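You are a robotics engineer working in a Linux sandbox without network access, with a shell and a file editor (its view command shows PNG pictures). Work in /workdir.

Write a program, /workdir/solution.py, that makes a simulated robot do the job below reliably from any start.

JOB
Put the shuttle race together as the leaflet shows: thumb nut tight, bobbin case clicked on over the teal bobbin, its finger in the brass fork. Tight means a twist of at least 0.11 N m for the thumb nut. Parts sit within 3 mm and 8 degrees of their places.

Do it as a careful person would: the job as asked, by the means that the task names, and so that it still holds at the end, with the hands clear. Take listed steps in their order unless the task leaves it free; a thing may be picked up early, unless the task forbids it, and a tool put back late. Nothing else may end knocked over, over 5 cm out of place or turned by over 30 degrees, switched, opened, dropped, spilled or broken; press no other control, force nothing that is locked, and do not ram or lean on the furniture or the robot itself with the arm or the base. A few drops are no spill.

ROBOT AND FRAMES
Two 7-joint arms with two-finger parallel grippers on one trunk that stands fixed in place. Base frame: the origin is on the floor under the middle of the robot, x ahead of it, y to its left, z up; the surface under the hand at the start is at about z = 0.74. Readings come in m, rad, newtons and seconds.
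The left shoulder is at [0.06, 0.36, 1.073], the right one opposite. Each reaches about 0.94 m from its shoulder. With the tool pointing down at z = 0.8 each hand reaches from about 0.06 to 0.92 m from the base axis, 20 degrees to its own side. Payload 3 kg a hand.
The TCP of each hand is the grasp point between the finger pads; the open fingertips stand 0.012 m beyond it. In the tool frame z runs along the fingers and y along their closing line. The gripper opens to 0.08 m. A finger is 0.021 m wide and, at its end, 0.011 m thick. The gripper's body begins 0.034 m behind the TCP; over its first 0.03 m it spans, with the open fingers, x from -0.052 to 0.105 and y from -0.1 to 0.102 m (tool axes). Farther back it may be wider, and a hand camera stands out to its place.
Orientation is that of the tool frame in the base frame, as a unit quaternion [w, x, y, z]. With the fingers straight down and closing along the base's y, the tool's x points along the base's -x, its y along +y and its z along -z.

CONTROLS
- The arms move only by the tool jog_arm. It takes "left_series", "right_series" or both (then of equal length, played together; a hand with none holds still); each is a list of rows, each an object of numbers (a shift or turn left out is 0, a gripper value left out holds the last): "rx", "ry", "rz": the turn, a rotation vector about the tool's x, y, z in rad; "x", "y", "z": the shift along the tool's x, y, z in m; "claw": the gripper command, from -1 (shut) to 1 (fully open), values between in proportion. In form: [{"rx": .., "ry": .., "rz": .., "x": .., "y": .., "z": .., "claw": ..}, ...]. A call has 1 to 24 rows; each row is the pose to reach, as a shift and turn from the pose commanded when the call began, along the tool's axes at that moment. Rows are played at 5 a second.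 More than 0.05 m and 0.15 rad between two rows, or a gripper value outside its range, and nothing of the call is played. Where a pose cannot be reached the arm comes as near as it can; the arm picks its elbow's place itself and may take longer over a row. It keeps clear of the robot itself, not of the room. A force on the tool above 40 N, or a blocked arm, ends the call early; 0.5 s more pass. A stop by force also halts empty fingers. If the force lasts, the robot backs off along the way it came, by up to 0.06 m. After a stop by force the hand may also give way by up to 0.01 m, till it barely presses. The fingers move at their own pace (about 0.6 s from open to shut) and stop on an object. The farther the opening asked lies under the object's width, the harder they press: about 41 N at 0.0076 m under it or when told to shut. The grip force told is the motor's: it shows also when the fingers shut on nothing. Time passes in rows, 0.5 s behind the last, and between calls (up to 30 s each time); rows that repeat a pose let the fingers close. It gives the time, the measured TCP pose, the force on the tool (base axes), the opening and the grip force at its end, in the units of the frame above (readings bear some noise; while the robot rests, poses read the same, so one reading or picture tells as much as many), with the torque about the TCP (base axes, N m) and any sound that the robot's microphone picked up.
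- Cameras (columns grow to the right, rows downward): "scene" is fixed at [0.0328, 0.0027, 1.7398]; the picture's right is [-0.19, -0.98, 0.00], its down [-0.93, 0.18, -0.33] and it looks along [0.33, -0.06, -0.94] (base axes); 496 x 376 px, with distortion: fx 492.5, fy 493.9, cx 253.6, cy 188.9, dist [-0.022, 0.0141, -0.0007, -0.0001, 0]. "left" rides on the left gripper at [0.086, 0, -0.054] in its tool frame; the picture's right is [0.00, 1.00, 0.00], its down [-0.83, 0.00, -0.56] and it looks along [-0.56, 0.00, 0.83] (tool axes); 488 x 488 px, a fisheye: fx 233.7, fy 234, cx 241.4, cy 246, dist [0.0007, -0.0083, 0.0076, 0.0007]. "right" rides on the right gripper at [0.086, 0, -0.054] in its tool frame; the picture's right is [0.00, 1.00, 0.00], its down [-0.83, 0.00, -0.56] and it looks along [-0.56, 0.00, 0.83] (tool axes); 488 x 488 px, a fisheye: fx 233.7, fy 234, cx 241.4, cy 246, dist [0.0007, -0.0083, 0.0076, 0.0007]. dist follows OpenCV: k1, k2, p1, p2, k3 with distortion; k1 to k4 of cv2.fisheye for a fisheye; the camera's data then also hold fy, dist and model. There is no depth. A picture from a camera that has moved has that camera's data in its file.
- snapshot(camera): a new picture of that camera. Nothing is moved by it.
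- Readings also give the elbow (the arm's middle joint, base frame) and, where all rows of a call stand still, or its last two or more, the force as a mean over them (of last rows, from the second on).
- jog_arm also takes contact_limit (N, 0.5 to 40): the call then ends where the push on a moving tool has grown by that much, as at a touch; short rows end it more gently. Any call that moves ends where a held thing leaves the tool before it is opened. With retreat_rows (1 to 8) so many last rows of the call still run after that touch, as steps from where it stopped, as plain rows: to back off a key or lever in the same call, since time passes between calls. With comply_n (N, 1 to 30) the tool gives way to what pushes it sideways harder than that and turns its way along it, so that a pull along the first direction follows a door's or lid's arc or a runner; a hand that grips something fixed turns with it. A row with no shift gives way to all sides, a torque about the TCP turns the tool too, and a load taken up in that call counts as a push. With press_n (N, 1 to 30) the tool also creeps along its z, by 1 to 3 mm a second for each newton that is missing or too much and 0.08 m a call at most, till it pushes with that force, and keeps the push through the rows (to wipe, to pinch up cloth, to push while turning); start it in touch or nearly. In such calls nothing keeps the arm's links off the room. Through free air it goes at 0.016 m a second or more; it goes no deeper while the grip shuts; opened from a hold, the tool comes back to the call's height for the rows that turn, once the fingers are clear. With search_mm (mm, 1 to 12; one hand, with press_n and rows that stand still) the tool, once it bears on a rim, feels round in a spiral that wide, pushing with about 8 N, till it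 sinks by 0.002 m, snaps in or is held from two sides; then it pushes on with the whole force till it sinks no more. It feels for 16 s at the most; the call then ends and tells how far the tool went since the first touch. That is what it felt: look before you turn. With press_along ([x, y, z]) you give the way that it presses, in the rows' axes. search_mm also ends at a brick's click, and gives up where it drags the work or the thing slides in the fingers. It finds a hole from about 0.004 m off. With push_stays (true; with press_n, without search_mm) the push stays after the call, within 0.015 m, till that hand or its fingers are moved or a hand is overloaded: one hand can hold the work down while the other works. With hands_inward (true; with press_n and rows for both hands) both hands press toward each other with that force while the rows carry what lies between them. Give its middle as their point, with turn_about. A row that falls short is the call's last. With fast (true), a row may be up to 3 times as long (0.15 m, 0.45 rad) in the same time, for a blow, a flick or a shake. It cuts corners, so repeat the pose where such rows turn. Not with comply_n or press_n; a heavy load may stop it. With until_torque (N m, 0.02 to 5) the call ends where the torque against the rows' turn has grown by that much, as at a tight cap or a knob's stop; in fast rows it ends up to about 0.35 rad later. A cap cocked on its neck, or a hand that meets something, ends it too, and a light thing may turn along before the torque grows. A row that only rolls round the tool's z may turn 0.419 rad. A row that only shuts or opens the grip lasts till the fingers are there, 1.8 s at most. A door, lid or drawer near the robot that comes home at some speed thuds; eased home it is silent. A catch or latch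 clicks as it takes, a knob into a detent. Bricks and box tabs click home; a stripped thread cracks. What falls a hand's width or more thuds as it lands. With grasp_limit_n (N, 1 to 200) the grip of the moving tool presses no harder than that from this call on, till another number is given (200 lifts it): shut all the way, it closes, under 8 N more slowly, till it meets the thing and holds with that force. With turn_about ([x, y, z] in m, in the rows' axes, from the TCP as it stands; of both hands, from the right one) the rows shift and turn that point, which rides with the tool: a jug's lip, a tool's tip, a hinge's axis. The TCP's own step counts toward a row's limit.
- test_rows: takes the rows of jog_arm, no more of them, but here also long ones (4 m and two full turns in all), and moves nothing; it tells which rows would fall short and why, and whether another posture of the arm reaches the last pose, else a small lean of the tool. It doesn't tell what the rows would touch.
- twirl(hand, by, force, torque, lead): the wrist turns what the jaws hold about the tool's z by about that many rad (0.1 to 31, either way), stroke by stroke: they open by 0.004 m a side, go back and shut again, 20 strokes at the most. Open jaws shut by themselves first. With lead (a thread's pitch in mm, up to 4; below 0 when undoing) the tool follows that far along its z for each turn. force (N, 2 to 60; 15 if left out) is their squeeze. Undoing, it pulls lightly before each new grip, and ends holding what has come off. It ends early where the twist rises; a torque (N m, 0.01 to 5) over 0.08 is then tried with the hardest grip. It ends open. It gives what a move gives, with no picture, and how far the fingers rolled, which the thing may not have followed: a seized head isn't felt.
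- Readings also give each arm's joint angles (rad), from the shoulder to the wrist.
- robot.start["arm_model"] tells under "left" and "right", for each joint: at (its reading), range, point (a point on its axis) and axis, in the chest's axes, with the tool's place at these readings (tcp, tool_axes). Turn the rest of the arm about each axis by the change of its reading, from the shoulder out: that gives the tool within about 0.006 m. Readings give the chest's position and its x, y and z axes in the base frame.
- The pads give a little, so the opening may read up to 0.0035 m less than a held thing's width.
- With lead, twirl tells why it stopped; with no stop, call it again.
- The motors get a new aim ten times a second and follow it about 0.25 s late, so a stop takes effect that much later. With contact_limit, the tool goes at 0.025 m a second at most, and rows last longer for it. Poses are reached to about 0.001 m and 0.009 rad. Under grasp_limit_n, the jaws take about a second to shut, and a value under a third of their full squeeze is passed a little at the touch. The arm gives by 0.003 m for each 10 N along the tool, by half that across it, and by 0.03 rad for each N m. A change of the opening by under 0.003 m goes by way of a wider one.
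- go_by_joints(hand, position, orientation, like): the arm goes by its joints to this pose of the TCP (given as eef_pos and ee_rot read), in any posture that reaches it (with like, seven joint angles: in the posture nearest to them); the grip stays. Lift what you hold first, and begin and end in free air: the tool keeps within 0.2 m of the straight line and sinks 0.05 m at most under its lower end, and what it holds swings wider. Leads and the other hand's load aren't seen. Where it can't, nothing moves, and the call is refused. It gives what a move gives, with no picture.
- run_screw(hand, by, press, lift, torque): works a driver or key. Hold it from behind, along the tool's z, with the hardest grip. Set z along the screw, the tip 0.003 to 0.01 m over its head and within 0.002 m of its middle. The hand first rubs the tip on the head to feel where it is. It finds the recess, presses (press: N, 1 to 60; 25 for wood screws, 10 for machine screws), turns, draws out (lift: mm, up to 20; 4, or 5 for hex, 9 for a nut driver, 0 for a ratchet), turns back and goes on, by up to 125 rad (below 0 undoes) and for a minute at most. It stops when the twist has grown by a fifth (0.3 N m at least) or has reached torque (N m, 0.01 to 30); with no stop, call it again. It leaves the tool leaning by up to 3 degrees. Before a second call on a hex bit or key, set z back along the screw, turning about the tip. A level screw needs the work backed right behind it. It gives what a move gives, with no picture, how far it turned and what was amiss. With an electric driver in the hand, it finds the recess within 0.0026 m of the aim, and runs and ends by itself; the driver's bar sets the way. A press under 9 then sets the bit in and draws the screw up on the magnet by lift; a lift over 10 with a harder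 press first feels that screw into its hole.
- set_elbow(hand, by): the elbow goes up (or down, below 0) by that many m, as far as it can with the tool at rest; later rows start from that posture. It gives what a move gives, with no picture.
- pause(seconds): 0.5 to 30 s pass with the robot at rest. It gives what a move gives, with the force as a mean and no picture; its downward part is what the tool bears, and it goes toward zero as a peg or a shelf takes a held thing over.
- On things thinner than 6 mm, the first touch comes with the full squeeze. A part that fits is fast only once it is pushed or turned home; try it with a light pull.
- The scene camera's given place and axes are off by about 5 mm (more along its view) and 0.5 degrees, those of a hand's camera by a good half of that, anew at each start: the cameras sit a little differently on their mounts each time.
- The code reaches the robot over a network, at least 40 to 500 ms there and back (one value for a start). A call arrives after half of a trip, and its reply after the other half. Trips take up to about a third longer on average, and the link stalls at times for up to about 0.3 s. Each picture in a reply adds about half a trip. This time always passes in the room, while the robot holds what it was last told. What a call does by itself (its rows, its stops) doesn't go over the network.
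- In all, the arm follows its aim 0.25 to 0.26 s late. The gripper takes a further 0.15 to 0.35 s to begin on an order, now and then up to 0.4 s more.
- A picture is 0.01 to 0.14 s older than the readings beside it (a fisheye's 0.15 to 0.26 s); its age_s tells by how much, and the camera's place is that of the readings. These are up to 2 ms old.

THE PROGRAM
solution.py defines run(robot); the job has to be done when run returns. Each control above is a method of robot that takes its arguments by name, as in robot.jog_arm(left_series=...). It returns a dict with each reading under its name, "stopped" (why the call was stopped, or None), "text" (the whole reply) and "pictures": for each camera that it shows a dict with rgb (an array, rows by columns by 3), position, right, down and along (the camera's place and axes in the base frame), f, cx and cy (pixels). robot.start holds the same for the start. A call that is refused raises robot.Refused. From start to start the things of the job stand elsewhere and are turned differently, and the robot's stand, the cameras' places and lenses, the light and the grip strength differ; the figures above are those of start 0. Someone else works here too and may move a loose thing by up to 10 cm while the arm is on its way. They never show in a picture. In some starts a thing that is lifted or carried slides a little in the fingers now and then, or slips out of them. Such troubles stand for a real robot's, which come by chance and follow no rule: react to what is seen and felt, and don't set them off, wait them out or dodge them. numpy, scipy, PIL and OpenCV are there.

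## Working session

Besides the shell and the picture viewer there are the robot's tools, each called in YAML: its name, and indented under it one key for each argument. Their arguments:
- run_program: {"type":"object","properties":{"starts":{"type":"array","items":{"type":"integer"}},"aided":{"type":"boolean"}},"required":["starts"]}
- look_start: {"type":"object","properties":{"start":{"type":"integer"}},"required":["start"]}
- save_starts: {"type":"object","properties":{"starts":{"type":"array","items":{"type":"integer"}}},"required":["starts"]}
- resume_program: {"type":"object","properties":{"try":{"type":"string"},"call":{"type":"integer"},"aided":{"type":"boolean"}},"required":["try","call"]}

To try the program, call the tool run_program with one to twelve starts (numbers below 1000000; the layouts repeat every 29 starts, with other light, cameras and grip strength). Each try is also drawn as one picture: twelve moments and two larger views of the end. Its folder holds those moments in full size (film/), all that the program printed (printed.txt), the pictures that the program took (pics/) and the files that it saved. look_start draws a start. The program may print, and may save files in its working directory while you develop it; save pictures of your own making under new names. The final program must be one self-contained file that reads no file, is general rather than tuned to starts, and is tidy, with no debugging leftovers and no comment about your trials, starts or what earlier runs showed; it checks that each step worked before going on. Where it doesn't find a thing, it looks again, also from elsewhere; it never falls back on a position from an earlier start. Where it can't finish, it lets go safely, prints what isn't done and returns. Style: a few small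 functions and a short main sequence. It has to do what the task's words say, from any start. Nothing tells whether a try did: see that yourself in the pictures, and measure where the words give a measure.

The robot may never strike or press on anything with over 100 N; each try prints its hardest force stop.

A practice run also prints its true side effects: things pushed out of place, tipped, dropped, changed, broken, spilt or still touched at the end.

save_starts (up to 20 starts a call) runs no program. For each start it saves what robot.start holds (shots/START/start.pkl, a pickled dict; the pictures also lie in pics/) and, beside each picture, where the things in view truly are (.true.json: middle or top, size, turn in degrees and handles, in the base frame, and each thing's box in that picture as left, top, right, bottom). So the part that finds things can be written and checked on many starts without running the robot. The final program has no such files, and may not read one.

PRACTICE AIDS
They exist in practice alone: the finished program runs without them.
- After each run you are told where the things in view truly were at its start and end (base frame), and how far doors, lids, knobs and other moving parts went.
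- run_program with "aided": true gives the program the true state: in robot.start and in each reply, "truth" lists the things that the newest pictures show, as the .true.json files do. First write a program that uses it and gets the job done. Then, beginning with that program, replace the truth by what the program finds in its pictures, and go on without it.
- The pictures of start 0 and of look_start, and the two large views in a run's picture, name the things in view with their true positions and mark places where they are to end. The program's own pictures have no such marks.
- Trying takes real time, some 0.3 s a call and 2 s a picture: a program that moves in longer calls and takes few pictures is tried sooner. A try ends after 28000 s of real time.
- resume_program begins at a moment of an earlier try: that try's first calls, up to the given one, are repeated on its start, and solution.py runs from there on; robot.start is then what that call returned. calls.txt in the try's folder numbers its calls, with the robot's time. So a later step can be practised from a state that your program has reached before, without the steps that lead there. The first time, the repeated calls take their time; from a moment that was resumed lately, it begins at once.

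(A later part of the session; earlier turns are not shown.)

```bash
cd /workdir; cat dev/c3_search.py dev/c4_hand.py
```

```text
# ---------------------------------------------------------------- finding things

def level_grid(middle, half, cell):
    x, y = np.meshgrid(*(m + np.arange(-h, h + 0.1, cell) for m, h in zip(middle, half)), indexing='ij')
    return np.stack([x, y, 0 * x + TABLE], -1)


def disc(radius):
    return cv2.getStructuringElement(cv2.MORPH_ELLIPSE, (2 * radius + 1,) * 2)


def template(shape, rest, cell):
    """The level edges of a shape lying in this way, seen from above: places, directions and heights."""
    edge = visible_edges(shape, rest, np.array([0, 0, 400]))
    points, tangents = apply(rest, edge[:, :3]), edge[:, 3:] @ rest[:3, :3].T
    level = np.flatnonzero(abs(tangents[:, 2]) < 0.6)
    level = level[::max(round(cell), len(level) // 90)]
    return points[level] @ [1, 1j, 0], np.angle(tangents[level] @ [1, 1j, 0]), 2 * np.round(points[level, 2] / 2)


def edge_maps(view, points, mask):
    """How distinct the picture's edges within a mask are on a grid of points, for each of eight directions."""
    pixels = view.pixels(points)
    dx, dy = np.gradient(cv2.GaussianBlur(sample(view.light, pixels), (0, 0), 0.7), axis=(0, 1))
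    edges = ((dy - 1j * dx) ** 2).sum(-1)
    edges *= sample(mask, pixels) * view.shows(pixels, FINGERS_ROW) / (abs(edges) + 0.03 ** 2)
    return [(edges * np.exp(-1j * np.pi * k / 4)).real.astype(np.float32) for k in range(8)]


def sightings(view, bench, name, rests=(np.eye(4),), near=None):
    """The places at which a picture may show a thing, as (score, pose), the best first."""
    shape, far = bench.shapes[name], view.eye[2] - TABLE
    size = norm(creases(shape)[:, :2], axis=1).max() + 5
    cell = far / 125 * max(1, size / 30) ** 0.5
    middle, half = (view.eye + 0.35 * far * view.given[:3, 2], 0.75 * far) if near is None else (near[:3, 3], 35)
    grid, rim = level_grid(middle[:2], [half + size] * 2, cell), int(size / cell) + 1
    grid[..., 2] += bench.ground[bench.cells(grid)] * (name in SEATS)
    mask = cv2.dilate(cv2.morphologyEx(view.coloured(name), cv2.MORPH_OPEN, np.ones((2, 2))), disc(3)) * view.fresh
    maps = lru_cache(None)(lambda z: edge_maps(view, grid + [0, 0, z], mask))
    spots, found = grid[rim:-rim, rim:-rim], []
    for rest in rests:
        places, directions, heights = template(shape, rest, cell)
        count = 1 if name in ROUND and lean(rest) == 0 else int(4 * abs(places).max() / cell)
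        scores = np.zeros((count, *spots.shape[:2]), np.float32)
        for score, turn in zip(scores, np.arange(count) * 2 * np.pi / count):
            cells = np.round(places * np.exp(1j * turn) / cell) + rim * (1 + 1j)
            for at, k, z in zip(cells, np.round((directions + turn) * 8 / np.pi).astype(int) % 8, heights):
                score += maps(z)[k][int(at.real):, int(at.imag):][:len(score), :len(score)]
        best = scores.max(0) * bench.open[bench.cells(spots)] / len(places)
        for i, j in np.argwhere((best > 0.2) & (best == cv2.dilate(best, disc(int(8 / cell))))):
            found.append((best[i, j], pose(*spots[i, j], rz=360 * scores[:, i, j].argmax() / count) @ rest))
    return sorted(found, key=lambda sighting: -sighting[0])


def spots_seen(views, bench, name, taken=()):
    """The sightings of a thing in pictures from afar, one for each place, the best first."""
    found = [(score * min(1, view.sharpness(T[:3, 3]) / 0.3), T)
             for view in views for score, T in sightings(view, bench, name)]
    spots = []
    for score, T in sorted(found, key=lambda sighting: -sighting[0]):
        if all(apart(T, other) > 18 for other in [*taken, *(spot for _, spot in spots)]):
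            spots.append((score, T))
    return spots[:8]


class Bench:
    """The hands, what stands on the table, and maps of its height in cells of 1 mm."""

    CORNER, SIZE = np.array([200, -700]), (804, 1304)

    def __init__(self, hands):
        self.hands, self.shapes, self.poses = hands, dict(SHAPES), {}
        self.tall, self.open = np.zeros(self.SIZE, np.float32), np.ones(self.SIZE, np.float32)
        self.redraw()

    def cells(self, points):
        index = np.clip(np.round(points[..., :2] - self.CORNER), 0, np.array(self.SIZE) - 1).astype(int)
        return index[..., 0], index[..., 1]

    def read(self, heights, points):
        return TABLE + heights[self.cells(points)]

    def heights(self, names):
        heights = np.zeros(self.SIZE, np.float32)
        for name in set(names) & set(self.poses):
            points = apply(self.poses[name], lattice(self.shapes[name]))
            np.maximum.at(heights, self.cells(points), points[:, 2] + 0.5 - TABLE)
        return cv2.morphologyEx(heights, cv2.MORPH_CLOSE, np.ones((3, 3)))

    def redraw(self):
        """solid: tray and race. ground: the same without rims and pins. near, wide: everything, with margins."""
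        self.solid, things = self.heights(('tray', 'race')), self.heights(self.poses)
        self.ground = cv2.morphologyEx(self.solid, cv2.MORPH_OPEN, np.ones((17, 17)))
        self.near = np.maximum(self.tall, sum(cv2.dilate(things, disc(margin)) for margin in (1, 2, 4)) / 3)
        self.wide = np.maximum(self.tall, cv2.dilate(things, np.ones((45, 45))))

    def build_in(self, name):
        """From now on the part counts as a piece of the race."""
        del self.poses[name]
        self.shapes['race'] += seated(name)
        self.redraw()

    def depth(self, points, wide=False):
        """How deep these points would be in something."""
        return self.read(self.wide if wide else self.near, points) - points[:, 2]

    def headroom(self, points):
        """How far these points must rise to pass over everything, also over a part that is not on the map."""
        return max(self.depth(points, wide=True).max() + 8, TABLE + 21 - points[:, 2].min())

    def overlap(self, points, wide=False):
        return np.maximum(self.depth(points, wide), 0).sum()

    def map_tall_things(self, views):
        """Any large patch that hides the table is taken to rise steeply from its front edge on.
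        tall: that height. open: where a part may lie. room: how far the table is bare all round."""
        grid = level_grid((600, -50), (400, 650), 4)
        weights = [view.sharpness(grid) for view in views]
        votes = sum(weight * sample(view.coloured('table'), view.pixels(grid)) for view, weight in zip(views, weights))
        bare = ndimage.binary_opening(votes > sum(weights) / 2, disc(3))
        bare |= self.read(cv2.dilate(self.heights(['tray']), np.ones((31, 31))), grid) > TABLE
        labels, _ = ndimage.label(bare)
        bare = labels == np.bincount(labels[bare]).argmax()
        hidden = ndimage.binary_opening(~bare & (bare.cumsum(0) + ~bare.any(0) > 0), np.ones((11, 11)))
        labels, _ = ndimage.label(hidden)
        hidden &= np.bincount(labels.ravel())[labels] > 1200
        rows = np.arange(len(grid))[:, None]
        tall = np.minimum(1.7 * 4 * (rows - np.maximum.accumulate(rows * ~hidden)), 270)
        on_table = np.roll(bare.cumsum(0) > 0, -11, 0) & (tall < 60)
        self.tall, self.open, self.room = (np.kron(cells, np.ones((4, 4))).astype(np.float32) for cells in (
            cv2.dilate(tall, np.ones((7, 11))), on_table, 4 * ndimage.distance_transform_edt(bare)))
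        self.redraw()

    def take_stock(self, views, race):
        """Where the loose parts seem to lie, no two in one place."""
        on_race = [race @ pose(x, y) for x in range(-50, 51, 20) for y in range(-30, 31, 20)]
        self.spots = {name: spots_seen(views, self, name, on_race)[:4] for name in SEATS}
        choices = [spots + [(0, None)] for spots in self.spots.values()]

        def merit(choice):
            places = [T for _, T in choice if T is not None]
            return sum(score for score, _ in choice) - sum(apart(A, B) < 18 for A, B in product(places, places) if A is not B)

        for name, (_, T) in zip(SEATS, max(product(*choices), key=merit)):
            if T is not None:
                self.poses[name] = T
        self.redraw()

    def resting(self, name, T):
        """The pose in which a part would come to rest on the tray or the race if let down from this one."""
        points = apply(T, creases(SHAPES[name])[:, :3])
        middle = apply(T, lattice(SHAPES[name]).mean(0))
        rise = np.c_[np.ones(len(points)), points[:, :2] - middle[:2]]
        z, a, b = linprog([1, 0, 0], -rise, points[:, 2] - self.read(self.solid, points),
                          bounds=[(None, None), (-0.4, 0.4), (-0.4, 0.4)]).x
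        return pose(*middle + [0, 0, z], np.degrees(b), -np.degrees(a)) @ pose(*-middle) @ T


def learn_table_tint(views):
    grid = level_grid((520, 0), (70, 450), 6)
    views[0].hand.table_tint = np.median(np.vstack(
        [sample(view.tint, view.pixels(grid))[view.sharpness(grid) > 0.03] for view in views]), 0)


# ---------------------------------------------------------------- hands

class Trouble(Exception):
    """A step did not work."""


TIP = 12                             # the fingertips stand this far beyond the TCP
CAMERA = np.array([86.0, 0, -54])    # in the tool frame
BODY = np.array([(x, y, z) for x, z in ((-52, -80), (-52, -44), (-30, -34), (0, -34), (35, -34))
                 for y in np.linspace(-102, 102, 13)]
                + [(x, y, z) for x, z in ((60, -34), (85, -44), (106, -56)) for y in (-25, 0, 25)])


def hull(opening):
    """Points on the underside of the hand, in the tool frame."""
    tips = [(x, side * (opening / 2 + y), z) for x in (-10, -5, 0, 5, 10) for side in (-1, 1)
            for y, z in ((0, TIP), (4, TIP), (8, TIP), (12, TIP), (18, -6))]
    return np.vstack([BODY, tips])


def fingers(opening):
    return tuple(box(-9, 9, y, y + 14.5, -34, TIP) for y in (opening / 2, -opening / 2 - 14.5))


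class Hand:
    """An arm, the pose it was last told (aim), the pose it has (at), and the part it holds at pose hold."""

    def __init__(self, robot, side):
        self.robot, self.side, self.sign = robot, side, 1 if side == 'left' else -1
        self.shoulder, self.home = np.array([60, 360 * self.sign]), pose(420, 360 * self.sign, 1380) @ DOWN
        self.mount, self.part, self.hold, self.heard, self.misses = np.eye(4), None, None, '', []
        self.read(robot.start)
        self.aim = self.at

    def read(self, reply):
        w, x, y, z = reply[self.side + '_ee_rot']
        self.at = pose(*1000 * np.array(reply[self.side + '_eef_pos']),
                       *Rotation.from_quat([x, y, z, w]).as_rotvec(degrees=True))
        self.width = 1000 * reply[self.side + '_gripper_width']
        self.swivel = reply[self.side + '_joint angles'][2]
        self.stopped = reply.get('stopped') or ''
        self.heard += str(reply.get('heard', ''))
        CLOCK[:] = reply.get('time_s', 0), reply  # DEV
        if reply.get('heard'): log('  heard', reply['heard'])  # DEV
        if 'out of reach' in reply['text']: log('  SHORT', self.side, self.at[:3, 3], self.roll(self.at), np.array(reply[self.side + '_joint angles']), reply['text'].split('as the arm can')[1][:120].split('\n')[0])  # DEV

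    @property
    def parked(self):
        return apart(self.aim, self.home) < 20

    def rest(self):
        """Waits till the arm stands still."""
        for _ in range(5):
            before = self.at
            self.read(self.robot.pause(seconds=0.5))
            if norm((self.at - before)[:3, 3]) < 0.3:
                break

    def look(self):
        """A picture at rest. The aim is drawn towards the measured pose, so that the two do not drift apart."""
        self.rest()
        drift = numbers(inv(self.aim) @ self.at)
        self.aim = self.aim @ pose(*drift * np.where(abs(drift) > 2, 0.8, 0.35))
        view = View(self.robot.snapshot(camera=self.side)['pictures'][self.side], self)
        keep(view, aim=self.aim)  # DEV
        return view

    def bodies(self):
        """What the hand itself hides from its camera."""
        return [(fingers(self.width), self.at)] + ([(SHAPES[self.part], self.at @ self.hold)] if self.part else [])

    def jog(self, goals, opening=None, **options):
        """One call through these poses. Tells whether it got to the last."""
        rows = []
        for goal in goals:
            step = numbers(inv(self.aim) @ goal)
            rows.append(dict(zip(('x', 'y', 'z', 'rx', 'ry', 'rz'), [*step[:3] / 1000, *np.radians(step[3:])])))
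            if opening is not None:
                rows[-1]['claw'] = min(opening, 80) / 40 - 1
        try:
            self.read(self.robot.jog_arm(**{self.side + '_series': rows}, **options))
        except self.robot.Refused as refusal:
            raise Trouble(refusal)
        if not self.stopped and norm(numbers(inv(goals[-1]) @ self.at)) > 10:
            self.rest()
        arrived = not self.stopped and norm(numbers(inv(goals[-1]) @ self.at)) < 10
        way = (goals[-1] - self.aim)[:3, 3]
        on_line = pose(*way * (way @ (self.at - goals[-1])[:3, 3]) / max(way @ way, 1e-6)) @ goals[-1]
        straight = 'on the row' in self.stopped and norm(numbers(inv(on_line) @ self.at)) < 5
        self.aim = goals[-1] if arrived else on_line if straight else self.at
        if not arrived and not straight and 'torque grew' not in self.stopped: log('  jog', self.stopped[:110], numbers(inv(goals[-1]) @ self.at), options, 'at', numbers(self.at @ DOWN), CLOCK[1][self.side + '_wrist_force'])  # DEV
        return arrived

    def follow(self, path, opening=None, **options):
        return all(self.jog(path[first:first + 24], opening, **options) for first in range(0, len(path), 24))

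    def move(self, goal, opening=None, step=30, **options):
        """Straight to a pose nearby."""
        change = numbers(inv(self.aim) @ goal)
        count = int(max(norm(change[:3]) / step, norm(change[3:]) / 7)) + 1
        return self.follow([self.aim @ pose(*change * (i + 1) / count) for i in range(count)], opening, **options)

    def grip(self, opening, **options):
        if not self.jog([self.aim] * 3, opening, **options):
            self.jog([self.aim] * 3, opening, **options)

    def bearing(self, T):
        """The tool's heading at this place with the wrist in the middle of its range."""
        return np.degrees(np.arctan2(*(T[:2, 3] - self.shoulder)[::-1])) - 45 * self.sign

    def roll(self, T):
        """How far the wrist is turned at this pose from the middle of its range."""
        return wrap(np.degrees(np.arctan2(-T[0, 1], T[1, 1])) - self.bearing(T))

    def above(self, spot, height, roll):
        """The pose with the fingers straight down at this height over the table, and the wrist at this roll."""
        return pose(*spot[:2, 3], TABLE + height, rz=self.bearing(spot) + roll) @ DOWN

    def stretch(self, points):
        """By how much these points are too near or too far for easy work."""
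        return np.maximum(abs(norm(points[..., :2] - self.shoulder, axis=-1) - 540) - 190, 0)

    def strain(self, T):
        """The cost of a pose near the ends of the arm's reach or of the wrist's range."""
        stretch, roll = self.stretch(apply(T, np.array([0, 0, -250]))), abs(self.roll(T))
        return max(stretch - 15, 0) ** 2 / 120 + max(roll - 130, 0) ** 2 / 10 + roll / 200

    def in_reach(self, T):
        out = T[:2, 3] - self.shoulder
        return pose(*out * (np.clip(norm(out), 305, 770) / norm(out) - 1)) @ T

    def travel(self, goal, bench, opening=None):
        """Parks the other hand. Then up, across and down; a part is carried low and with a light touch."""
        for other in bench.hands:
            if other is not self and not other.parked and goal is not self.home:
                other.travel(other.home, bench)
        start, shift, path = self.aim, (goal - self.aim)[:3, 3], []
        turn = self.roll(goal) + self.bearing(goal) - self.roll(start) - self.bearing(start)
        tilt = numbers(inv(pose(rz=turn) @ start) @ goal)[3:]
        for part in np.linspace(0, 1, int(max(norm(shift) / (20 if self.part else 36), (abs(turn) + norm(tilt)) / 8)) + 2):
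            T = pose(rz=turn * part) @ start @ pose(0, 0, 0, *tilt * part)
            T[:3, 3] = start[:3, 3] + shift * part
            path.append(self.in_reach(T))
        body = np.vstack([hull(self.width), hull(opening or self.width)]
                         + ([apply(self.hold, creases(SHAPES[self.part])[::8, :3])] if self.part else []))
        clear = [T[2, 3] + bench.headroom(apply(T, body)) for T in path]
        if self.part:
            levels = ndimage.maximum_filter1d(clear, 3)
        else:
            levels = [max(T[2, 3], *clear, min(max(start[2, 3], goal[2, 3]), TABLE + 120)) for T in path]
        path = [start, *(pose(z=level - T[2, 3]) @ T for T, level in zip(path, levels)), goal]
        rows = [A + (B - A) * part for A, B in zip(path, path[1:])
                for part in np.linspace(0, 1, int(norm((B - A)[:3, 3]) / 45) + 2)[1:]]
        if not self.follow(rows, opening, **{'contact_limit': 8} if self.part else {}):
            raise Trouble(self.stopped or 'the hand did not get where it was sent')
        if abs(self.swivel) > 0.4:
            before = self.at, np.array(CLOCK[1][self.side + '_joint angles']), CLOCK[0]  # DEV
            self.read(self.robot.set_elbow(hand=self.side, by=0.3))
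            log('  elbow', before[1], np.array(CLOCK[1][self.side + '_joint angles']), (self.at - before[0])[:3, 3], CLOCK[0] - before[2], CLOCK[1]['text'][:150].split('time_s')[0].replace('\n', ' '))  # DEV


def hand_for(bench, spot):
    """The hand that reaches this spot, if possible the race as well, and is at work already."""
    return min(bench.hands, key=lambda hand: 3 * hand.stretch(spot[:3, 3]) + hand.stretch(bench.poses['race'][:3, 3])
               + 5 * hand.parked)
```

```bash
cd /workdir; cat dev/c5_look.py
```

```text
# ---------------------------------------------------------------- looking

FLAT = (4, 4, 0.005, 0.005, 0.005, 9)  # how far a thing that stands on level ground may be from where it seems to be
ASKEW = (4, 4, 5, 8, 8, 9)
SURVEY = [(520, 340, 1080, 0), (520, 110, 1080, 0), (320, 110, 970, 10), (320, 340, 970, 10)]


def survey(bench):
    """Eight pictures of the whole table."""
    views = []
    for hand in bench.hands:
        for x, y, z, tilt in SURVEY:
            hand.travel(pose(x, y * hand.sign, z, ry=tilt) @ DOWN @ pose(*-CAMERA), bench, 80)
            views.append(hand.look())
        learn_table_tint(views[-4:])
    map_table(views, bench)
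    return views


def map_table(views, bench):
    """Finds the tray and the tall things."""
    starts = [T @ pose(rz=turn) for _, T in spots_seen(views, bench, 'tray')[:4] for turn in (0, 180)]
    starts += [bench.poses['tray']] if 'tray' in bench.poses else []
    if starts:
        bench.poses['tray'], support = best_fit(views, SHAPES['tray'], starts, (9, 9, *FLAT[2:]))
        log('tray', support, err('tray', bench.poses['tray']))  # DEV
    bench.map_tall_things(views)


def look_at(hand, bench, spot, ahead=65, height=125, rolls=range(-130, 131, 10)):
    """A picture with the spot at this x of the tool and so far under the camera, or as near to that as there is room."""
    def cost(T):
        overlap = bench.overlap(apply(pose(z=-10) @ hand.in_reach(T), hull(80)))
        return hand.strain(T) + overlap + abs(hand.roll(T) - hand.roll(hand.aim)) / 100 + T[2, 3] / 10

    goal = min((hand.above(spot, height + higher, roll) @ pose(-ahead, 0, -CAMERA[2])
                for roll in rolls for higher in (0, 25, 50, 90)), key=cost)
    hand.travel(hand.in_reach(goal), bench, None if hand.part else 80)
    return hand.look()


def follow_up(view, bench):
    """Corrects the poses of tray and race from a close picture. Tells whether the race was seen at its place."""
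    seen = set()
    for name, reach in ('tray', 190), ('race', 130):
        if name in bench.poses and norm(bench.poses[name][:2, 3] - view.eye[:2]) < reach:
            T, support = fit([view], bench.shapes[name], bench.poses[name], FLAT, view.hand.bodies())
            log('   follow', name, support, numbers(inv(bench.poses[name]) @ T)[[0, 1, 5]], err(name, T))  # DEV
            if support > 0.25:
                bench.poses[name] = T
                seen.add(name)
    if 'race' in seen:
        view.ignore(bench.shapes['race'], bench.poses['race'], view.hand.bodies())
    bench.redraw()
    return 'race' in seen


def race_in(view, bench):
    """The race as a picture from above shows it, at whatever height it seems to be."""
    found = sightings(view, bench, 'race')
    if not found:
        return None, 0
    starts = [found[0][1] @ pose(z=z, rz=turn) for z in (-6, 0, 6) for turn in (0, 180)]
    return best_fit([view], bench.shapes['race'], starts, (4, 4, 4, 0.5, 0.5, 9))


def calibrate(hand, bench, spot):
    """Finds the race, and how the camera sits on the hand, from pictures on three sides. Tells whether they agree."""
    hand.mount, views, seen = np.eye(4), [], []
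    for roll in -110, 0, 110:
        views.append(look_at(hand, bench, spot, 75, 135, range(roll - 30, roll + 31, 10)))
        spot, support = race_in(views[-1], bench)
        log('race', hand.side, support, err('race', spot))  # DEV
        if support < 0.3:
            return False
        seen.append(spot[:3, 3] - [0, 0, TABLE])
        bench.poses['race'] = spot
        bench.redraw()
    x, y, *shift = np.linalg.lstsq(np.vstack([np.c_[np.eye(3, 2), -view.given[:3, :3]] for view in views]),
                                   np.concatenate(seen), rcond=None)[0]
    hand.mount = pose(*shift)
    views.append(look_at(hand, bench, spot, 0, 135))
    race, _ = best_fit(views, SHAPES['race'], [pose(x, y, TABLE, rz=heading(spot) + turn) for turn in (0, 180)], FLAT)
    for _ in range(2):
        race, support = fit(views, SHAPES['race'], race, FLAT, reaches=(4, 3, 3, 2, 2, 1.5, 1.5), with_mount=True)
    log('mount', np.array(shift), numbers(hand.mount), support, err('race', race))  # DEV
    bench.poses['race'] = race
    return support > 0.35 and norm(shift) < 15


def get_bearings(bench):
    """Maps the table, finds the race and the parts, and calibrates the hands' cameras."""
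    for _ in range(3):
        with suppress(Trouble):
            views = survey(bench)
            for _, spot in spots_seen(views, bench, 'race')[:1] * 2:
                if all(calibrate(hand, bench, bench.poses.get('race', spot)) for hand in bench.hands[::-1]):
                    map_table(views, bench)
                    return bench.take_stock(views, spot)
        bench.poses.pop('race', None)
    raise Trouble('the race is not to be seen')


def watch_race(hand, bench):
    """A picture from where the hand is, if the race is still under it. Else finds the race again and gives None."""
    view = hand.look()
    if follow_up(view, bench):
        return view
    for height in 220, 320:
        race, support = race_in(look_at(hand, bench, bench.poses['race'], 30, height), bench)
        if support > 0.2:
            race, support = race_in(look_at(hand, bench, race, 75, 140), bench)
            log('race anew', support, err('race', race))  # DEV
            if support > 0.3:
                bench.poses['race'] = pose(*race[:2, 3], TABLE, rz=heading(race))
                bench.redraw()
                return None
    raise Trouble('the race is not to be seen')


# The ways in which a part can lie other than upright: how far it is tipped, and how it is turned about its axis.
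TIPPED = {'bobbin': [(90, 0)], 'nut': [(93, 0), (180, 0)], 'ring': [], 'hook': [(187, 0), (110, 180)],
          'case': [(90, 0), (90, 115), (90, -115), (180, 0)]}


def poses_near(views, bench, name, T):
    """Fits a part to the pictures as sighted and upside down: standing level, resting on something, or higher up."""
    shape, others = SHAPES[name], [(bench.shapes['race'], bench.poses['race'])]
    starts = [T] + [T @ pose(rz=180)] * (name == 'ring')
    if lean(T) < 30:
        yield from (fit(views, shape, start, FLAT, others) for start in starts)
        starts += [start @ lying(name, 180, 180, centred=False) for start in starts if name != 'bobbin']
    sight = views[0].eye - T[:3, 3]
    for start in [bench.resting(name, start) for start in starts] + [pose(*7 * sight / sight[2]) @ S for S in starts]:
        found, support = fit(views, shape, start, ASKEW, others)
        points = apply(found, creases(shape)[:, :3])
        sunk = (bench.read(bench.ground, points) - points[:, 2]).max()
        yield found, support - 0.03 - (lean(found) > 30) * (0.02 + 0.02 * max(sunk - 2, 0))


def inspect(bench, name, spot):
    """The pose of a part near this spot, from a picture from above and one from aside; None if it is not there."""
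    hand, views = hand_for(bench, spot), []
    for ahead in 65, 10:
        views.append(look_at(hand, bench, spot, ahead))
        follow_up(views[-1], bench)
    seat = bench.poses['race'] @ SEATS[name]
    results = [result for T in [spot] + [seat] * int(0.1 < norm(spot - seat) and apart(spot, seat) < 30)
               for result in poses_near(views, bench, name, T)]
    for rests in [np.eye(4)], [lying(name, *way) for way in TIPPED[name]]:
        for _, T in sightings(views[0], bench, name, rests, spot)[:1 + 2 * len(rests)]:
            results += poses_near(views, bench, name, T)
        T, support = max(results, key=lambda result: result[1])
        log('inspect', hand.side, name, [(round(s, 2), round(lean(R))) for R, s in sorted(results, key=lambda r: -r[1])[:5]], err(name, T))  # DEV
        if support > 0.45:
            break
    if support < (0.28 if apart(T, seat) < 3 else 0.41 if name == 'nut' else 0.35):
        return None
    if name in ROUND or lean(T) > 30:
        return T
    return best_fit(views, SHAPES[name], [T @ pose(rz=turn) for turn in (-7, 0, 7)], ASKEW if lean(T) > 0.1 else FLAT,
                    [(bench.shapes['race'], bench.poses['race'])])[0]


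def likely_spots(bench, name, last):
    """Where to look for a part: where it was last seen, round about there, where else it seemed to be, anywhere."""
    tried = []
    if last is not None:
        yield last
        with suppress(Trouble):
            view = look_at(hand_for(bench, last), bench, last, 0, 260)
            follow_up(view, bench)
            tried = [T for _, T in spots_seen([view], bench, name, [last])[:2]]
        yield from tried
        tried.append(last)
    yield from (T for _, T in bench.spots[name] if all(apart(T, other) > 18 for other in tried))
    for _ in range(2):
        yield bench.poses['race'] @ SEATS[name]
        yield from (T for _, T in spots_seen(survey(bench), bench, name)[:5])


def locate(bench, name):
    """Finds a part. Another part that was taken to lie there is now looked for at this one's old place."""
    last = bench.poses.pop(name, None)
    for spot in likely_spots(bench, name, last):
        T = None
        with suppress(Trouble):
            T = inspect(bench, name, spot)
        if T is not None:
            for mistaken in [other for other in SEATS if other in bench.poses and apart(bench.poses[other], T) < 14]:
                bench.poses[mistaken] = T if last is None else last
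            bench.redraw()
            bench.poses[name] = T
            log('located', name, err(name, T))  # DEV
            return T
    return None
```

```bash
cd /workdir; cat dev/c6_steps.py
```

```text
# ---------------------------------------------------------------- picking and placing

def grips(name):
    """The grips on an upright part: TCP pose in the part's frame, width, cost, and whether it fits at the seat."""
    def grip(turn, x, y, tips, width, cost, fits=True):
        return [(pose(rz=turn) @ pose(x, y, tips + abs(tilt) / 7, rz=flip) @ DOWN @ pose(ry=tilt) @ pose(z=-TIP),
                 width, cost + abs(tilt) / 2, fits and not tilt)
                for flip in (0, 180) for tilt in ((0, -14, 14) if tips > 2 else (0, -7, 7))]

    if name == 'hook':
        ways = [grip(turn, x, 6.1, tips, 17.4, abs(turn) / 20 + abs(x) + tips - 6.5)
                for turn in range(-35, 36, 7) for x in (0, -4, 4) for tips in (6.5, 10)]
        ways += [grip(90 + turn, 4.5, 0, 6.5, 28.2, 6 + abs(turn) / 10) for turn in (-10, 0, 10)]
    elif name == 'ring':
        ways = [grip(90, x, 0, 5.2, 13.8, 24.8 - x, x > 20) for x in (24.8, 21, 17)]
        ways += [grip(turn, 39, 0, 1.2, 13.7, 10, False) for turn in (0, 180)]
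        ways += [grip(turn, 0, 28.5, 1.2, 30.6, 10, False) for turn in (-90, 90)]
        ways += [grip(turn, 0, 0, 1.2, 53.8, 4 + abs(turn) / 20) for turn in range(-45, 46, 15)]
    elif name == 'case':
        ways = [grip(90 + turn, x, 0, tips, 24.6, abs(x) + tips - 8, abs(turn) == 40)
                for turn in range(-40, 41, 10) for x in (0, -4, 4) for tips in (8, 11.5)]
    else:
        width, depths = {'bobbin': (20.2, (3, 6.5)), 'nut': (19.4, (3.5, 6.5, 11.5))}[name]
        ways = [grip(turn, x, 0, tips, width, abs(x) + tips - depths[0])
                for turn in range(0, 180, 10) for x in (0, -4, 4, -7, 7) for tips in depths]
    return [way for pair in ways for way in pair]


def seat_cost(hand, bench, T, wide=False):
    return hand.strain(T) + bench.overlap(apply(T, BODY), wide) / 2


def fingertips(tool, width):
    return apply(tool, np.array([[0, width / 2, TIP], [0, -width / 2, TIP]]))


def grip_cost(hand, bench, tool, width, wide=False):
    """What speaks against a grip: strain, things in the way, and that one like it has failed before."""
    missed = sum(np.exp(-cdist(fingertips(tool, width), miss, 'sqeuclidean') / 20).sum() for miss in hand.misses)
    return seat_cost(hand, bench, tool, wide) + 3 * bench.overlap(apply(tool, hull(width + 8)[len(BODY):])) + 12 * missed


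def choose_grip(bench, name, T):
    """The best hand and grip, the grip's width, and whether the part can go to its seat in it."""
    ways, seat = [(hand, *way) for hand in bench.hands for way in grips(name)], bench.poses['race'] @ SEATS[name]
    here = np.array([cost + grip_cost(hand, bench, T @ G, width) + hand.parked for hand, G, width, cost, _ in ways])
    there = np.array([0.6 * hand.stretch(seat[:3, 3]) + (0 if name in ROUND else seat_cost(hand, bench, seat @ G))
                      if fits else np.inf for hand, G, _, _, fits in ways])
    there -= there.min()
    best = (here + np.minimum(there, 20)).argmin()
    log('grip', ways[best][0].side, name, numbers(ways[best][1] @ DOWN)[[0, 1, 2, 5]], ways[best][2], 'cost', here[best], there[best], 'roll', ways[best][0].roll(T @ ways[best][1]), 'lean', lean(ways[best][1] @ DOWN))  # DEV
    return *ways[best][:3], there[best] < 20


def pick(hand, bench, name, T, G, width):
    """Grips a part gently, so that it is not flung if it slips, and lifts it a little."""
    hand.misses.append(fingertips(T @ G, width))
    hand.travel(T @ G @ pose(z=-24), bench, width + 8)
    view = hand.look()
    follow_up(view, bench)
    seen, support = fit([view], SHAPES[name], T, (2, 2, 0.3, 0.5, 0.5, 3), hand.bodies())
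    log('hover', name, support, numbers(inv(T) @ seen))  # DEV
    if support < 0.2:
        raise Trouble(f'the {name} is no longer there')
    if hand.move(T @ G @ pose(z=-5), step=2, contact_limit=4):
        hand.move(T @ G, step=0.8, contact_limit=4)
    short = -apply(inv(T @ G), hand.at[:3, 3])[2]
    if short > 3:
        raise Trouble(f'a finger met something beside the {name}')
    hand.grip(width - 4.2)
    hand.rest()
    hand.part, hand.span, hand.heard = name, width, ''
    hand.hold = hand.gripped = inv(hand.at) @ T
    hand.hold[1, 3] = inv(G)[1, 3]
    del bench.poses[name]
    bench.redraw()
    hand.first_seen = seen_in_hand(hand.look(), hand)
    log('gripped', name, 'short', short, 'width', hand.width, width, CLOCK[1][hand.side + '_gripper_force'])  # DEV
    if abs(hand.width - width + 0.7) > 1.6 or not hand.move(pose(z=10) @ hand.aim, step=3, contact_limit=5):
        release(hand, bench)
        raise Trouble(f'the {name} did not come up')
    hand.misses.pop()


def holding(hand):
    return hand.part and hand.width > hand.span - 2.6


def release(hand, bench):
    """Opens the fingers, draws them back, and notes where the part should now be."""
    name, T = hand.part, hand.at @ hand.hold
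    hand.grip(hand.span + 6)
    hand.part, bench.poses[name] = None, T
    hand.move(hand.aim @ pose(z=-26), step=9)
    bench.redraw()


def free_spot(hand, bench):
    """A bare place on the table near the hand, well away from everything, that both hands reach."""
    grid = level_grid((520, -50), (220, 350), 10).reshape(-1, 3)
    cells = bench.cells(grid)
    room = np.minimum(bench.room, ndimage.distance_transform_edt(bench.wide == 0) + 20)[cells]
    clear = ndimage.distance_transform_edt(bench.tall == 0)[cells]
    cost = (norm(grid - hand.at[:3, 3], axis=1) / 10 + 2 * np.maximum(75 - room, 0) + np.maximum(120 - clear, 0)
            + sum(other.stretch(grid + [20, 0, 0]) for other in bench.hands))
    return pose(*grid[cost.argmin()])


def set_down(hand, bench, goal=None):
    """Lowers the held part onto a free spot, the tool turned as in the goal (else so that the part is level)."""
    spot, tool = free_spot(hand, bench), inv(hand.hold) if goal is None else goal
    points = apply(tool @ hand.hold, creases(SHAPES[hand.part])[:, :3])
    tool = pose(*-points.mean(0)[:2], -min(*points[:, 2], *apply(tool, hull(hand.span))[:, 2] - 1.5)) @ tool
    goal = min((spot @ pose(rz=turn) @ tool for turn in range(0, 360, 10)),
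               key=lambda T: seat_cost(hand, bench, T, wide=True) + abs(hand.roll(T)) / 30)
    hand.travel(pose(z=14) @ goal, bench)
    hand.move(pose(z=-1) @ goal, step=0.8, contact_limit=3)
    release(hand, bench)


def purchase(points, tool):
    """Where the pads would close on these points: the tool's pose, the width, and a cost if they would bear badly."""
    x, y, z = apply(inv(tool), points).T
    between, on_pad = y[(abs(x) < 12) & (z < TIP + 1.5)], (abs(x) < 8.5) & (abs(z - 2) < 8.5)
    sides = [np.c_[x, z][on_pad & (abs(y - end) < 0.9)] for end in (between.min(initial=99), between.max(initial=-99))]
    if min(map(len, sides)) == 0:
        return tool, 0, np.inf
    cost = 80 / min(map(len, sides)) ** 0.5 + norm(sides[0].mean(0) - sides[1].mean(0))
    return tool @ pose(y=(between.min() + between.max()) / 2), np.ptp(between) + 0.7, cost


def upturns(hand, bench, name, T):
    """Ways to grip a tipped part and tilt the tool so that it comes up: cost, grip, width and the tool's last tilt."""
    points, tilts = apply(T, lattice(SHAPES[name], 0.7)), (-28, -14, 0, 18, 36, 52)
    fallen, ground = np.degrees(np.arctan2(T[1, 2], T[0, 2])), points[:, 2].min()
    for turn, first, x, lift in product(range(0, 360, 180 if lean(T) < 160 else 30), tilts, range(-12, 13, 3), (1.5, 4, 8)):
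        tool = pose(*points.mean(0)[:2], rz=fallen + turn) @ pose(x) @ DOWN @ pose(ry=first)
        tool, width, cost = purchase(points, pose(z=ground + lift - apply(tool, hull(0))[:, 2].min()) @ tool)
        last = min((DOWN @ pose(ry=tilt) for tilt in tilts), key=lambda last: lean(last @ inv(tool) @ T))
        drop = apply(last @ inv(tool), points[::7])[:, 2].min() - apply(last, hull(0))[:, 2].min()
        cost += lean(last @ inv(tool) @ T) / 4 + max(drop, 0) + grip_cost(hand, bench, tool, width, wide=True)
        yield cost, inv(T) @ tool, width, last


def turn_up(hand, bench, name, T):
    """Turns a tipped part as far towards upright as the wrist can, and sets it down."""
    cost, G, width, last = min(upturns(hand, bench, name, T), key=lambda way: way[0])
    log('turn up', name, cost, numbers(G), width, lean(last @ inv(G)), 'tilts', lean(T @ G @ DOWN), lean(last @ DOWN))  # DEV
    pick(hand, bench, name, T, G, width)
    set_down(hand, bench, last)


def seen_in_hand(view, hand):
    """The held part's pose in the hand as a picture shows it, where it may have slid or swung since it was gripped."""
    swings = (0, -10, 10) if hand.part == 'ring' else (0,)
    starts = [hand.at @ pose(z=slid, ry=swing) @ hand.gripped for slid in (0, 3.5) for swing in swings]
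    seen, support = best_fit([view], SHAPES[hand.part], starts, (0.8, 0.8, 3, 3, 3, 3), hand.bodies()[:1])
    log('in hand', hand.part, support, numbers(inv(hand.at) @ seen @ inv(hand.gripped)), hand.width, err(hand.part, seen))  # DEV
    return inv(hand.at) @ seen if support > 0.25 else hand.gripped


def check_hold(view, hand):
    """Makes sure that the part is still held, and notes where it is if it has slid or swung."""
    if not holding(hand):
        raise Trouble(f'the {hand.part} slipped out')
    seen = seen_in_hand(view, hand)
    change = numbers(seen @ inv(hand.first_seen)) * [1, 0, 1, 0, 1, 1]
    hand.hold = pose(*change * (abs(change[2:]) > [1.8, 1, 2.5, 2.5]).any()) @ hand.gripped
    hand.alt = hand.gripped, seen, seen @ inv(hand.first_seen) @ hand.gripped  # DEV
    if change[2] > 4.2:
        raise Trouble(f'the {hand.part} slid to the fingertips')


# Heights in the race: where a part begins to meet it, where the part comes to bear, where the fingertips do.
DEPTHS = {'hook': (29, 22, 28), 'bobbin': (40, 23.6, 37), 'ring': (43, 28, 38), 'nut': (43, 38.5, 32.5),
          'case': (40, 23.6, 41)}
NUDGES = [(0.1 * k * np.cos(2.4 * k), 0.1 * k * np.sin(2.4 * k)) for k in range(10)]


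def insert(hand, bench):
    """Lowers the held part into the race till it or the fingers bear there. Where it meets an edge it tries again."""
    name = hand.part
    meets, bears, tips = DEPTHS[name]
    turns = [pose(rz=turn) for turn in range(0, 360, 10 if name in ROUND else 360)]

    def tool(turn, height, x=0, y=0):
        return bench.poses['race'] @ pose(x, y, height - SEATS[name][2, 3]) @ SEATS[name] @ turn @ inv(hand.hold)

    for nudge in NUDGES:
        turn = min(turns, key=lambda turn: seat_cost(hand, bench, tool(turn, bears))
                   + abs(hand.roll(tool(turn, bears)) - hand.roll(hand.aim)) / 100)
        hand.travel(tool(turn, max(meets + 10, 51)), bench)
        view = watch_race(hand, bench)
        if view is None:
            continue
        check_hold(view, hand)
        hand.move(tool(turn, meets + 3, *nudge), step=5, contact_limit=3)
        hand.move(tool(turn, bears - 2, *nudge), step=1, contact_limit=3)
        hand.rest()
        at = inv(bench.poses['race']) @ hand.at
        above = min((at @ hand.hold)[2, 3] - bears, at[2, 3] - TIP - tips)
        log('insert', hand.side, name, np.array(nudge), 'above', above, 'base', numbers(at @ hand.hold)[[0, 1, 2, 5]], 'tips', at[2, 3] - TIP, tell(name))  # DEV
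        if TRUTH: log('  ALT', name, *np.round([*[v for H in hand.alt for v in (hand.at @ H)[:3, 3] - true_pose(name)[:3, 3]], *(bench.poses['race'] - true_pose('race'))[:2, 3], *hand.at[:2, 0], above], 2))  # DEV
        if above < 1.3 and holding(hand):
            release(hand, bench)
            bench.poses[name] = bench.poses['race'] @ SEATS[name]
            return
    raise Trouble(f'the {name} does not go in')


def carry(bench, name, T):
    """Picks a part up and puts it into the race, or else down again where it is easier to take."""
    if lean(T) > 30:
        return turn_up(hand_for(bench, T), bench, name, T)
    hand, G, width, fits = choose_grip(bench, name, T)
    pick(hand, bench, name, T, G, width)
    if fits:
        insert(hand, bench)
    else:
        set_down(hand, bench)


def sits(bench, name, T, proud):
    """Whether a part at this pose is in its seat, or stands at most so far proud of it."""
    x, y, z, _, _, turn = numbers(inv(bench.poses['race'] @ SEATS[name]) @ T)
    log('sits', name, np.array([x, y, z, turn, lean(T)]), tell(name))  # DEV
    return np.hypot(x, y) < 2.7 and -3 < z < proud and lean(T) < 5 and (name in ROUND or abs(turn) < 6)


# ---------------------------------------------------------------- fastening

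def tighten(hand, bench):
    """Turns the nut on in strokes till three of them stop at more than the twist asked for. As the wrist swings back
    after such a stop, the last turn is a slow one, in which the pads slip at about 0.19 N m."""
    nut = bench.poses['nut']

    def tool(roll, turned):
        return hand.above(bench.poses['race'] @ SEATS['nut'], max(nut[2, 3] - TABLE + 7 - turned / 450, 39.5) + TIP, roll)

    rolls = np.arange(130, -131, -10)
    costs = np.array([bench.overlap(apply(tool(roll, 9000), BODY)) for roll in rolls])
    labels, _ = ndimage.label(costs <= np.sort(costs)[5])
    rolls = rolls[labels == np.bincount(labels[labels > 0]).argmax()][:25]
    hand.travel(pose(z=15) @ tool(rolls[0], 0), bench, 27)
    if not watch_race(hand, bench):
        raise Trouble('the race was moved')
    turned, stops = 0, 0
    while stops < 3 and turned < 3600:
        hand.grip(27, grasp_limit_n=200)
        hand.follow([hand.aim @ pose(rz=-turn) for turn in np.arange(20, rolls[0] - hand.roll(hand.aim) + 1, 20)])
        hand.move(tool(rolls[0], turned), step=5, contact_limit=8)
        hand.grip(0, grasp_limit_n=23)
        hand.jog([hand.aim @ pose(z=turn / 450, rz=turn) for turn in rolls[0] - rolls[2::2]], until_torque=0.125)
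        turned, stops = turned + max(rolls[0] - hand.roll(hand.at), 20), stops + ('torque' in hand.stopped)
        log('stroke', turned, stops, hand.width, CLOCK[1][hand.side + '_gripper_force'], CLOCK[1][hand.side + '_torque'], numbers(inv(bench.poses['race'] @ SEATS['nut']) @ hand.at)[:3], tell('nut'), err('race', bench.poses['race']))  # DEV
    if stops == 3:
        hand.jog([hand.aim @ pose(z=turn / 40, rz=turn) for turn in np.linspace(2.5, 60, 24)])
        log('last turn', hand.stopped, hand.width, CLOCK[1][hand.side + '_torque'], tell('nut'), err('race', bench.poses['race']))  # DEV
    hand.grip(27, grasp_limit_n=200)
    hand.move(pose(z=26) @ hand.aim)
    bench.poses['nut'] = bench.poses['race'] @ SEATS['nut']
    if stops < 3:
        raise Trouble('the nut does not get tight')


def click_on(hand, bench):
    """Presses the case down with the shut fingers till it snaps on."""
    top = min((hand.above(bench.poses['case'], SEATS['case'][2, 3] + 18 + TIP, roll) for roll in range(-130, 131, 10)),
              key=lambda T: seat_cost(hand, bench, T) + abs(T[:3, 1] @ bench.poses['race'][:3, 0]))
    hand.travel(pose(z=22) @ top, bench, 0)
    if not watch_race(hand, bench):
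        raise Trouble('the race was moved')
    hand.move(pose(z=5) @ top, step=3, contact_limit=4)
    for force in 8, 18:
        hand.move(pose(z=-7) @ top, step=0.7, contact_limit=force)
        log('press', force, hand.at[2, 3] - top[2, 3], hand.heard, tell('case'))  # DEV
        if 'snap' in hand.heard:
            break
    hand.move(pose(z=26) @ top)
    if 'snap' not in hand.heard:
        raise Trouble('the case does not click on')


# How a part is made fast, and how far it may stand proud of its seat before that.
FASTENINGS = {'nut': (tighten, 7.5), 'case': (click_on, 4)}


# ---------------------------------------------------------------- the job

def let_go(bench):
    """Puts down what a hand still holds, and gets the fingers clear."""
    for hand in bench.hands:
        with suppress(Trouble):
            if holding(hand):
                set_down(hand, bench)
        with suppress(Trouble):
            if hand.part:
                release(hand, bench)
            elif hand.at[2, 3] < TABLE + 100:
                hand.move(hand.aim @ pose(z=-30))


def fit_part(bench, name):
    """Looks where a part is and takes the next step with it, until it is seen to be fast in its seat."""
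    fasten, proud = FASTENINGS.get(name, (None, 2.3))
    fast = fasten is None
    for _ in range(20):
        try:
            T = locate(bench, name)
            if T is None:
                break
            if not sits(bench, name, T, proud):
                fast = fasten is None
                carry(bench, name, T)
            elif fast and sits(bench, name, T, 2.5):
                return bench.build_in(name)
            else:
                fasten(hand_for(bench, T), bench)
                fast = True
        except Trouble as trouble:
            print(f'Looking again: {trouble}.')
            let_go(bench)
    raise Trouble(f'the {name} is lost or would not go on')


def run(robot):
    robot = Spy(robot)  # DEV
    bench, to_do = Bench([Hand(robot, 'left'), Hand(robot, 'right')]), list(SEATS)
    try:
        get_bearings(bench)
        log('stock', *[(k, err(k, bench.poses[k])[:2]) for k in SEATS if k in bench.poses])  # DEV
        while to_do:
            fit_part(bench, to_do[0])
            to_do.pop(0)
        print('The shuttle race is together.')
    except Trouble as trouble:
        print(f'Gave up: {trouble}. Not fitted: {", ".join(to_do)}.')
    let_go(bench)
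    log('end', *[(k, *tell(k)[1:]) for k in SEATS])  # DEV
    report()  # DEV
```

```bash
cd /workdir; cat dev/dbg.py; cat dev/v2.py; cat dev/ed.py
```

```text
import pickle, os, time  # DEV
np.set_printoptions(precision=2, suppress=True, linewidth=200, legacy='1.25')  # DEV
KEPT = []; CLOCK = [0, None]; TRUTH = {}; CALLS = [0]; LINES = []  # DEV
NAME = dict(race='shuttle race', hook='shuttle hook', ring='race ring', case='bobbin case', nut='thumb nut', bobbin='teal bobbin', tray='shuttle parts tray')  # DEV
def log(*a): LINES.append(' '.join(map(str, [f'[{len(KEPT)} c{CALLS[0]} {CLOCK[0]:.0f}s]', *[round(float(v), 2) if isinstance(v, (float, np.floating)) else v for v in a]])))  # DEV
def report(): open('log.txt', 'w').write('\n'.join(LINES) + '\n')  # DEV
_print = print  # DEV
def print(*a): log('PRINT', *a); report(); _print(*a)  # DEV
def keep(view, **more):  # DEV
    h = view.hand; b = BENCH[0] if BENCH else None  # DEV
    pickle.dump(dict(view.picture, side=h.side, mount=h.mount, at=h.at, width=h.width, part=h.part, hold=h.hold, tint=getattr(h, 'table_tint', None), truth=dict(TRUTH), call=CALLS[0], joints=CLOCK[1][h.side + '_joint angles'], poses=dict(b.poses), shapes=dict(b.shapes), **more), open(f'v{len(KEPT) + 1:03d}.pkl', 'wb')); KEPT.append(1); report()  # DEV
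BENCH = []; _init = Bench.__init__  # DEV
def _spy_init(self, hands): _init(self, hands); BENCH[:] = [self]  # DEV
Bench.__init__ = _spy_init  # DEV
def true_pose(k):  # DEV
    t = TRUTH[NAME[k]]; c = np.array(t['centre']) * 1000  # DEV
    return pose(c[0], c[1], t['foot_top_z'][0] * 1000, rz=t['yaw'] + (90 if k == 'tray' else 0)) @ pose(y=-dict(hook=3.75, case=5.8).get(k, 0))  # DEV
def err(k, T):  # DEV
    if T is None or NAME[k] not in TRUTH: return np.zeros(0) if T is None else np.r_[T[:3, 3], heading(T), lean(T)].round(1)  # DEV
    R = true_pose(k); return np.r_[(T - R)[:3, 3], wrap(heading(T) - heading(R)) * (k not in ROUND), lean(T), TRUTH[NAME[k]]['tilt']].round(1)  # DEV
def tell(k): return ('true', numbers(inv(true_pose('race')) @ true_pose(k))[[0, 1, 2, 5]].round(1), TRUTH[NAME[k]]['tilt']) if NAME[k] in TRUTH else ''  # DEV
class Spy:  # DEV
    def __init__(s, robot): s.r = robot; s.start = robot.start; s.Refused = robot.Refused; TRUTH.update({t['name']: t for t in robot.start.get('truth') or []})  # DEV
    def __getattr__(s, n):  # DEV
        def f(**k):  # DEV
            r = getattr(s.r, n)(**k); CALLS[0] += 1; TRUTH.update({t['name']: t for t in r.get('truth') or []}); return r  # DEV
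        return f  # DEV
from t import *
def kept(run,i,h=None):
    p=load(f"runs/{run}/v{i:03d}.pkl"); own=h is None; h=h or H()
    if own: h.mount=p['mount']
    h.at=p['at']; h.width=p['width']; h.table_tint=p['tint']; h.part=p['part']; h.hold=p['hold']; h.side=p['side']; h.bodies=lambda: Hand.bodies(h)
    v=View(p,h); v.bodies=h.bodies(); v.at=p['at']; return v
def kept_bench(v):
    b=Bench([]); p=v.picture; b.poses=dict(p['poses']); b.shapes=dict(p['shapes']); b.redraw(); return b
if __name__=='__main__':
    ims=[]; half=float(sys.argv[2])
    for i in sys.argv[3:]:
        v=kept(sys.argv[1],int(i)); ims.append(label(show(v,[],apply(v.hand.at,np.array([0,0,10.])),half,330),i))
    put('view/a.png',grid(ims,4))
def keptp(path,h):
    p=load(path); h.at=p['at']; h.width=p['width']; h.table_tint=p['tint']; h.side=p['side']; return View(p,h)
def sub(f,*pairs):
    f='dev/'+f if '/' not in f else f
    import glob; f=glob.glob(f+'*')[0]
    s=open(f).read()
    for a,b in pairs:
        assert s.count(a)==1,(f,a,s.count(a))
        s=s.replace(a,b)
    open(f,'w').write(s)
```

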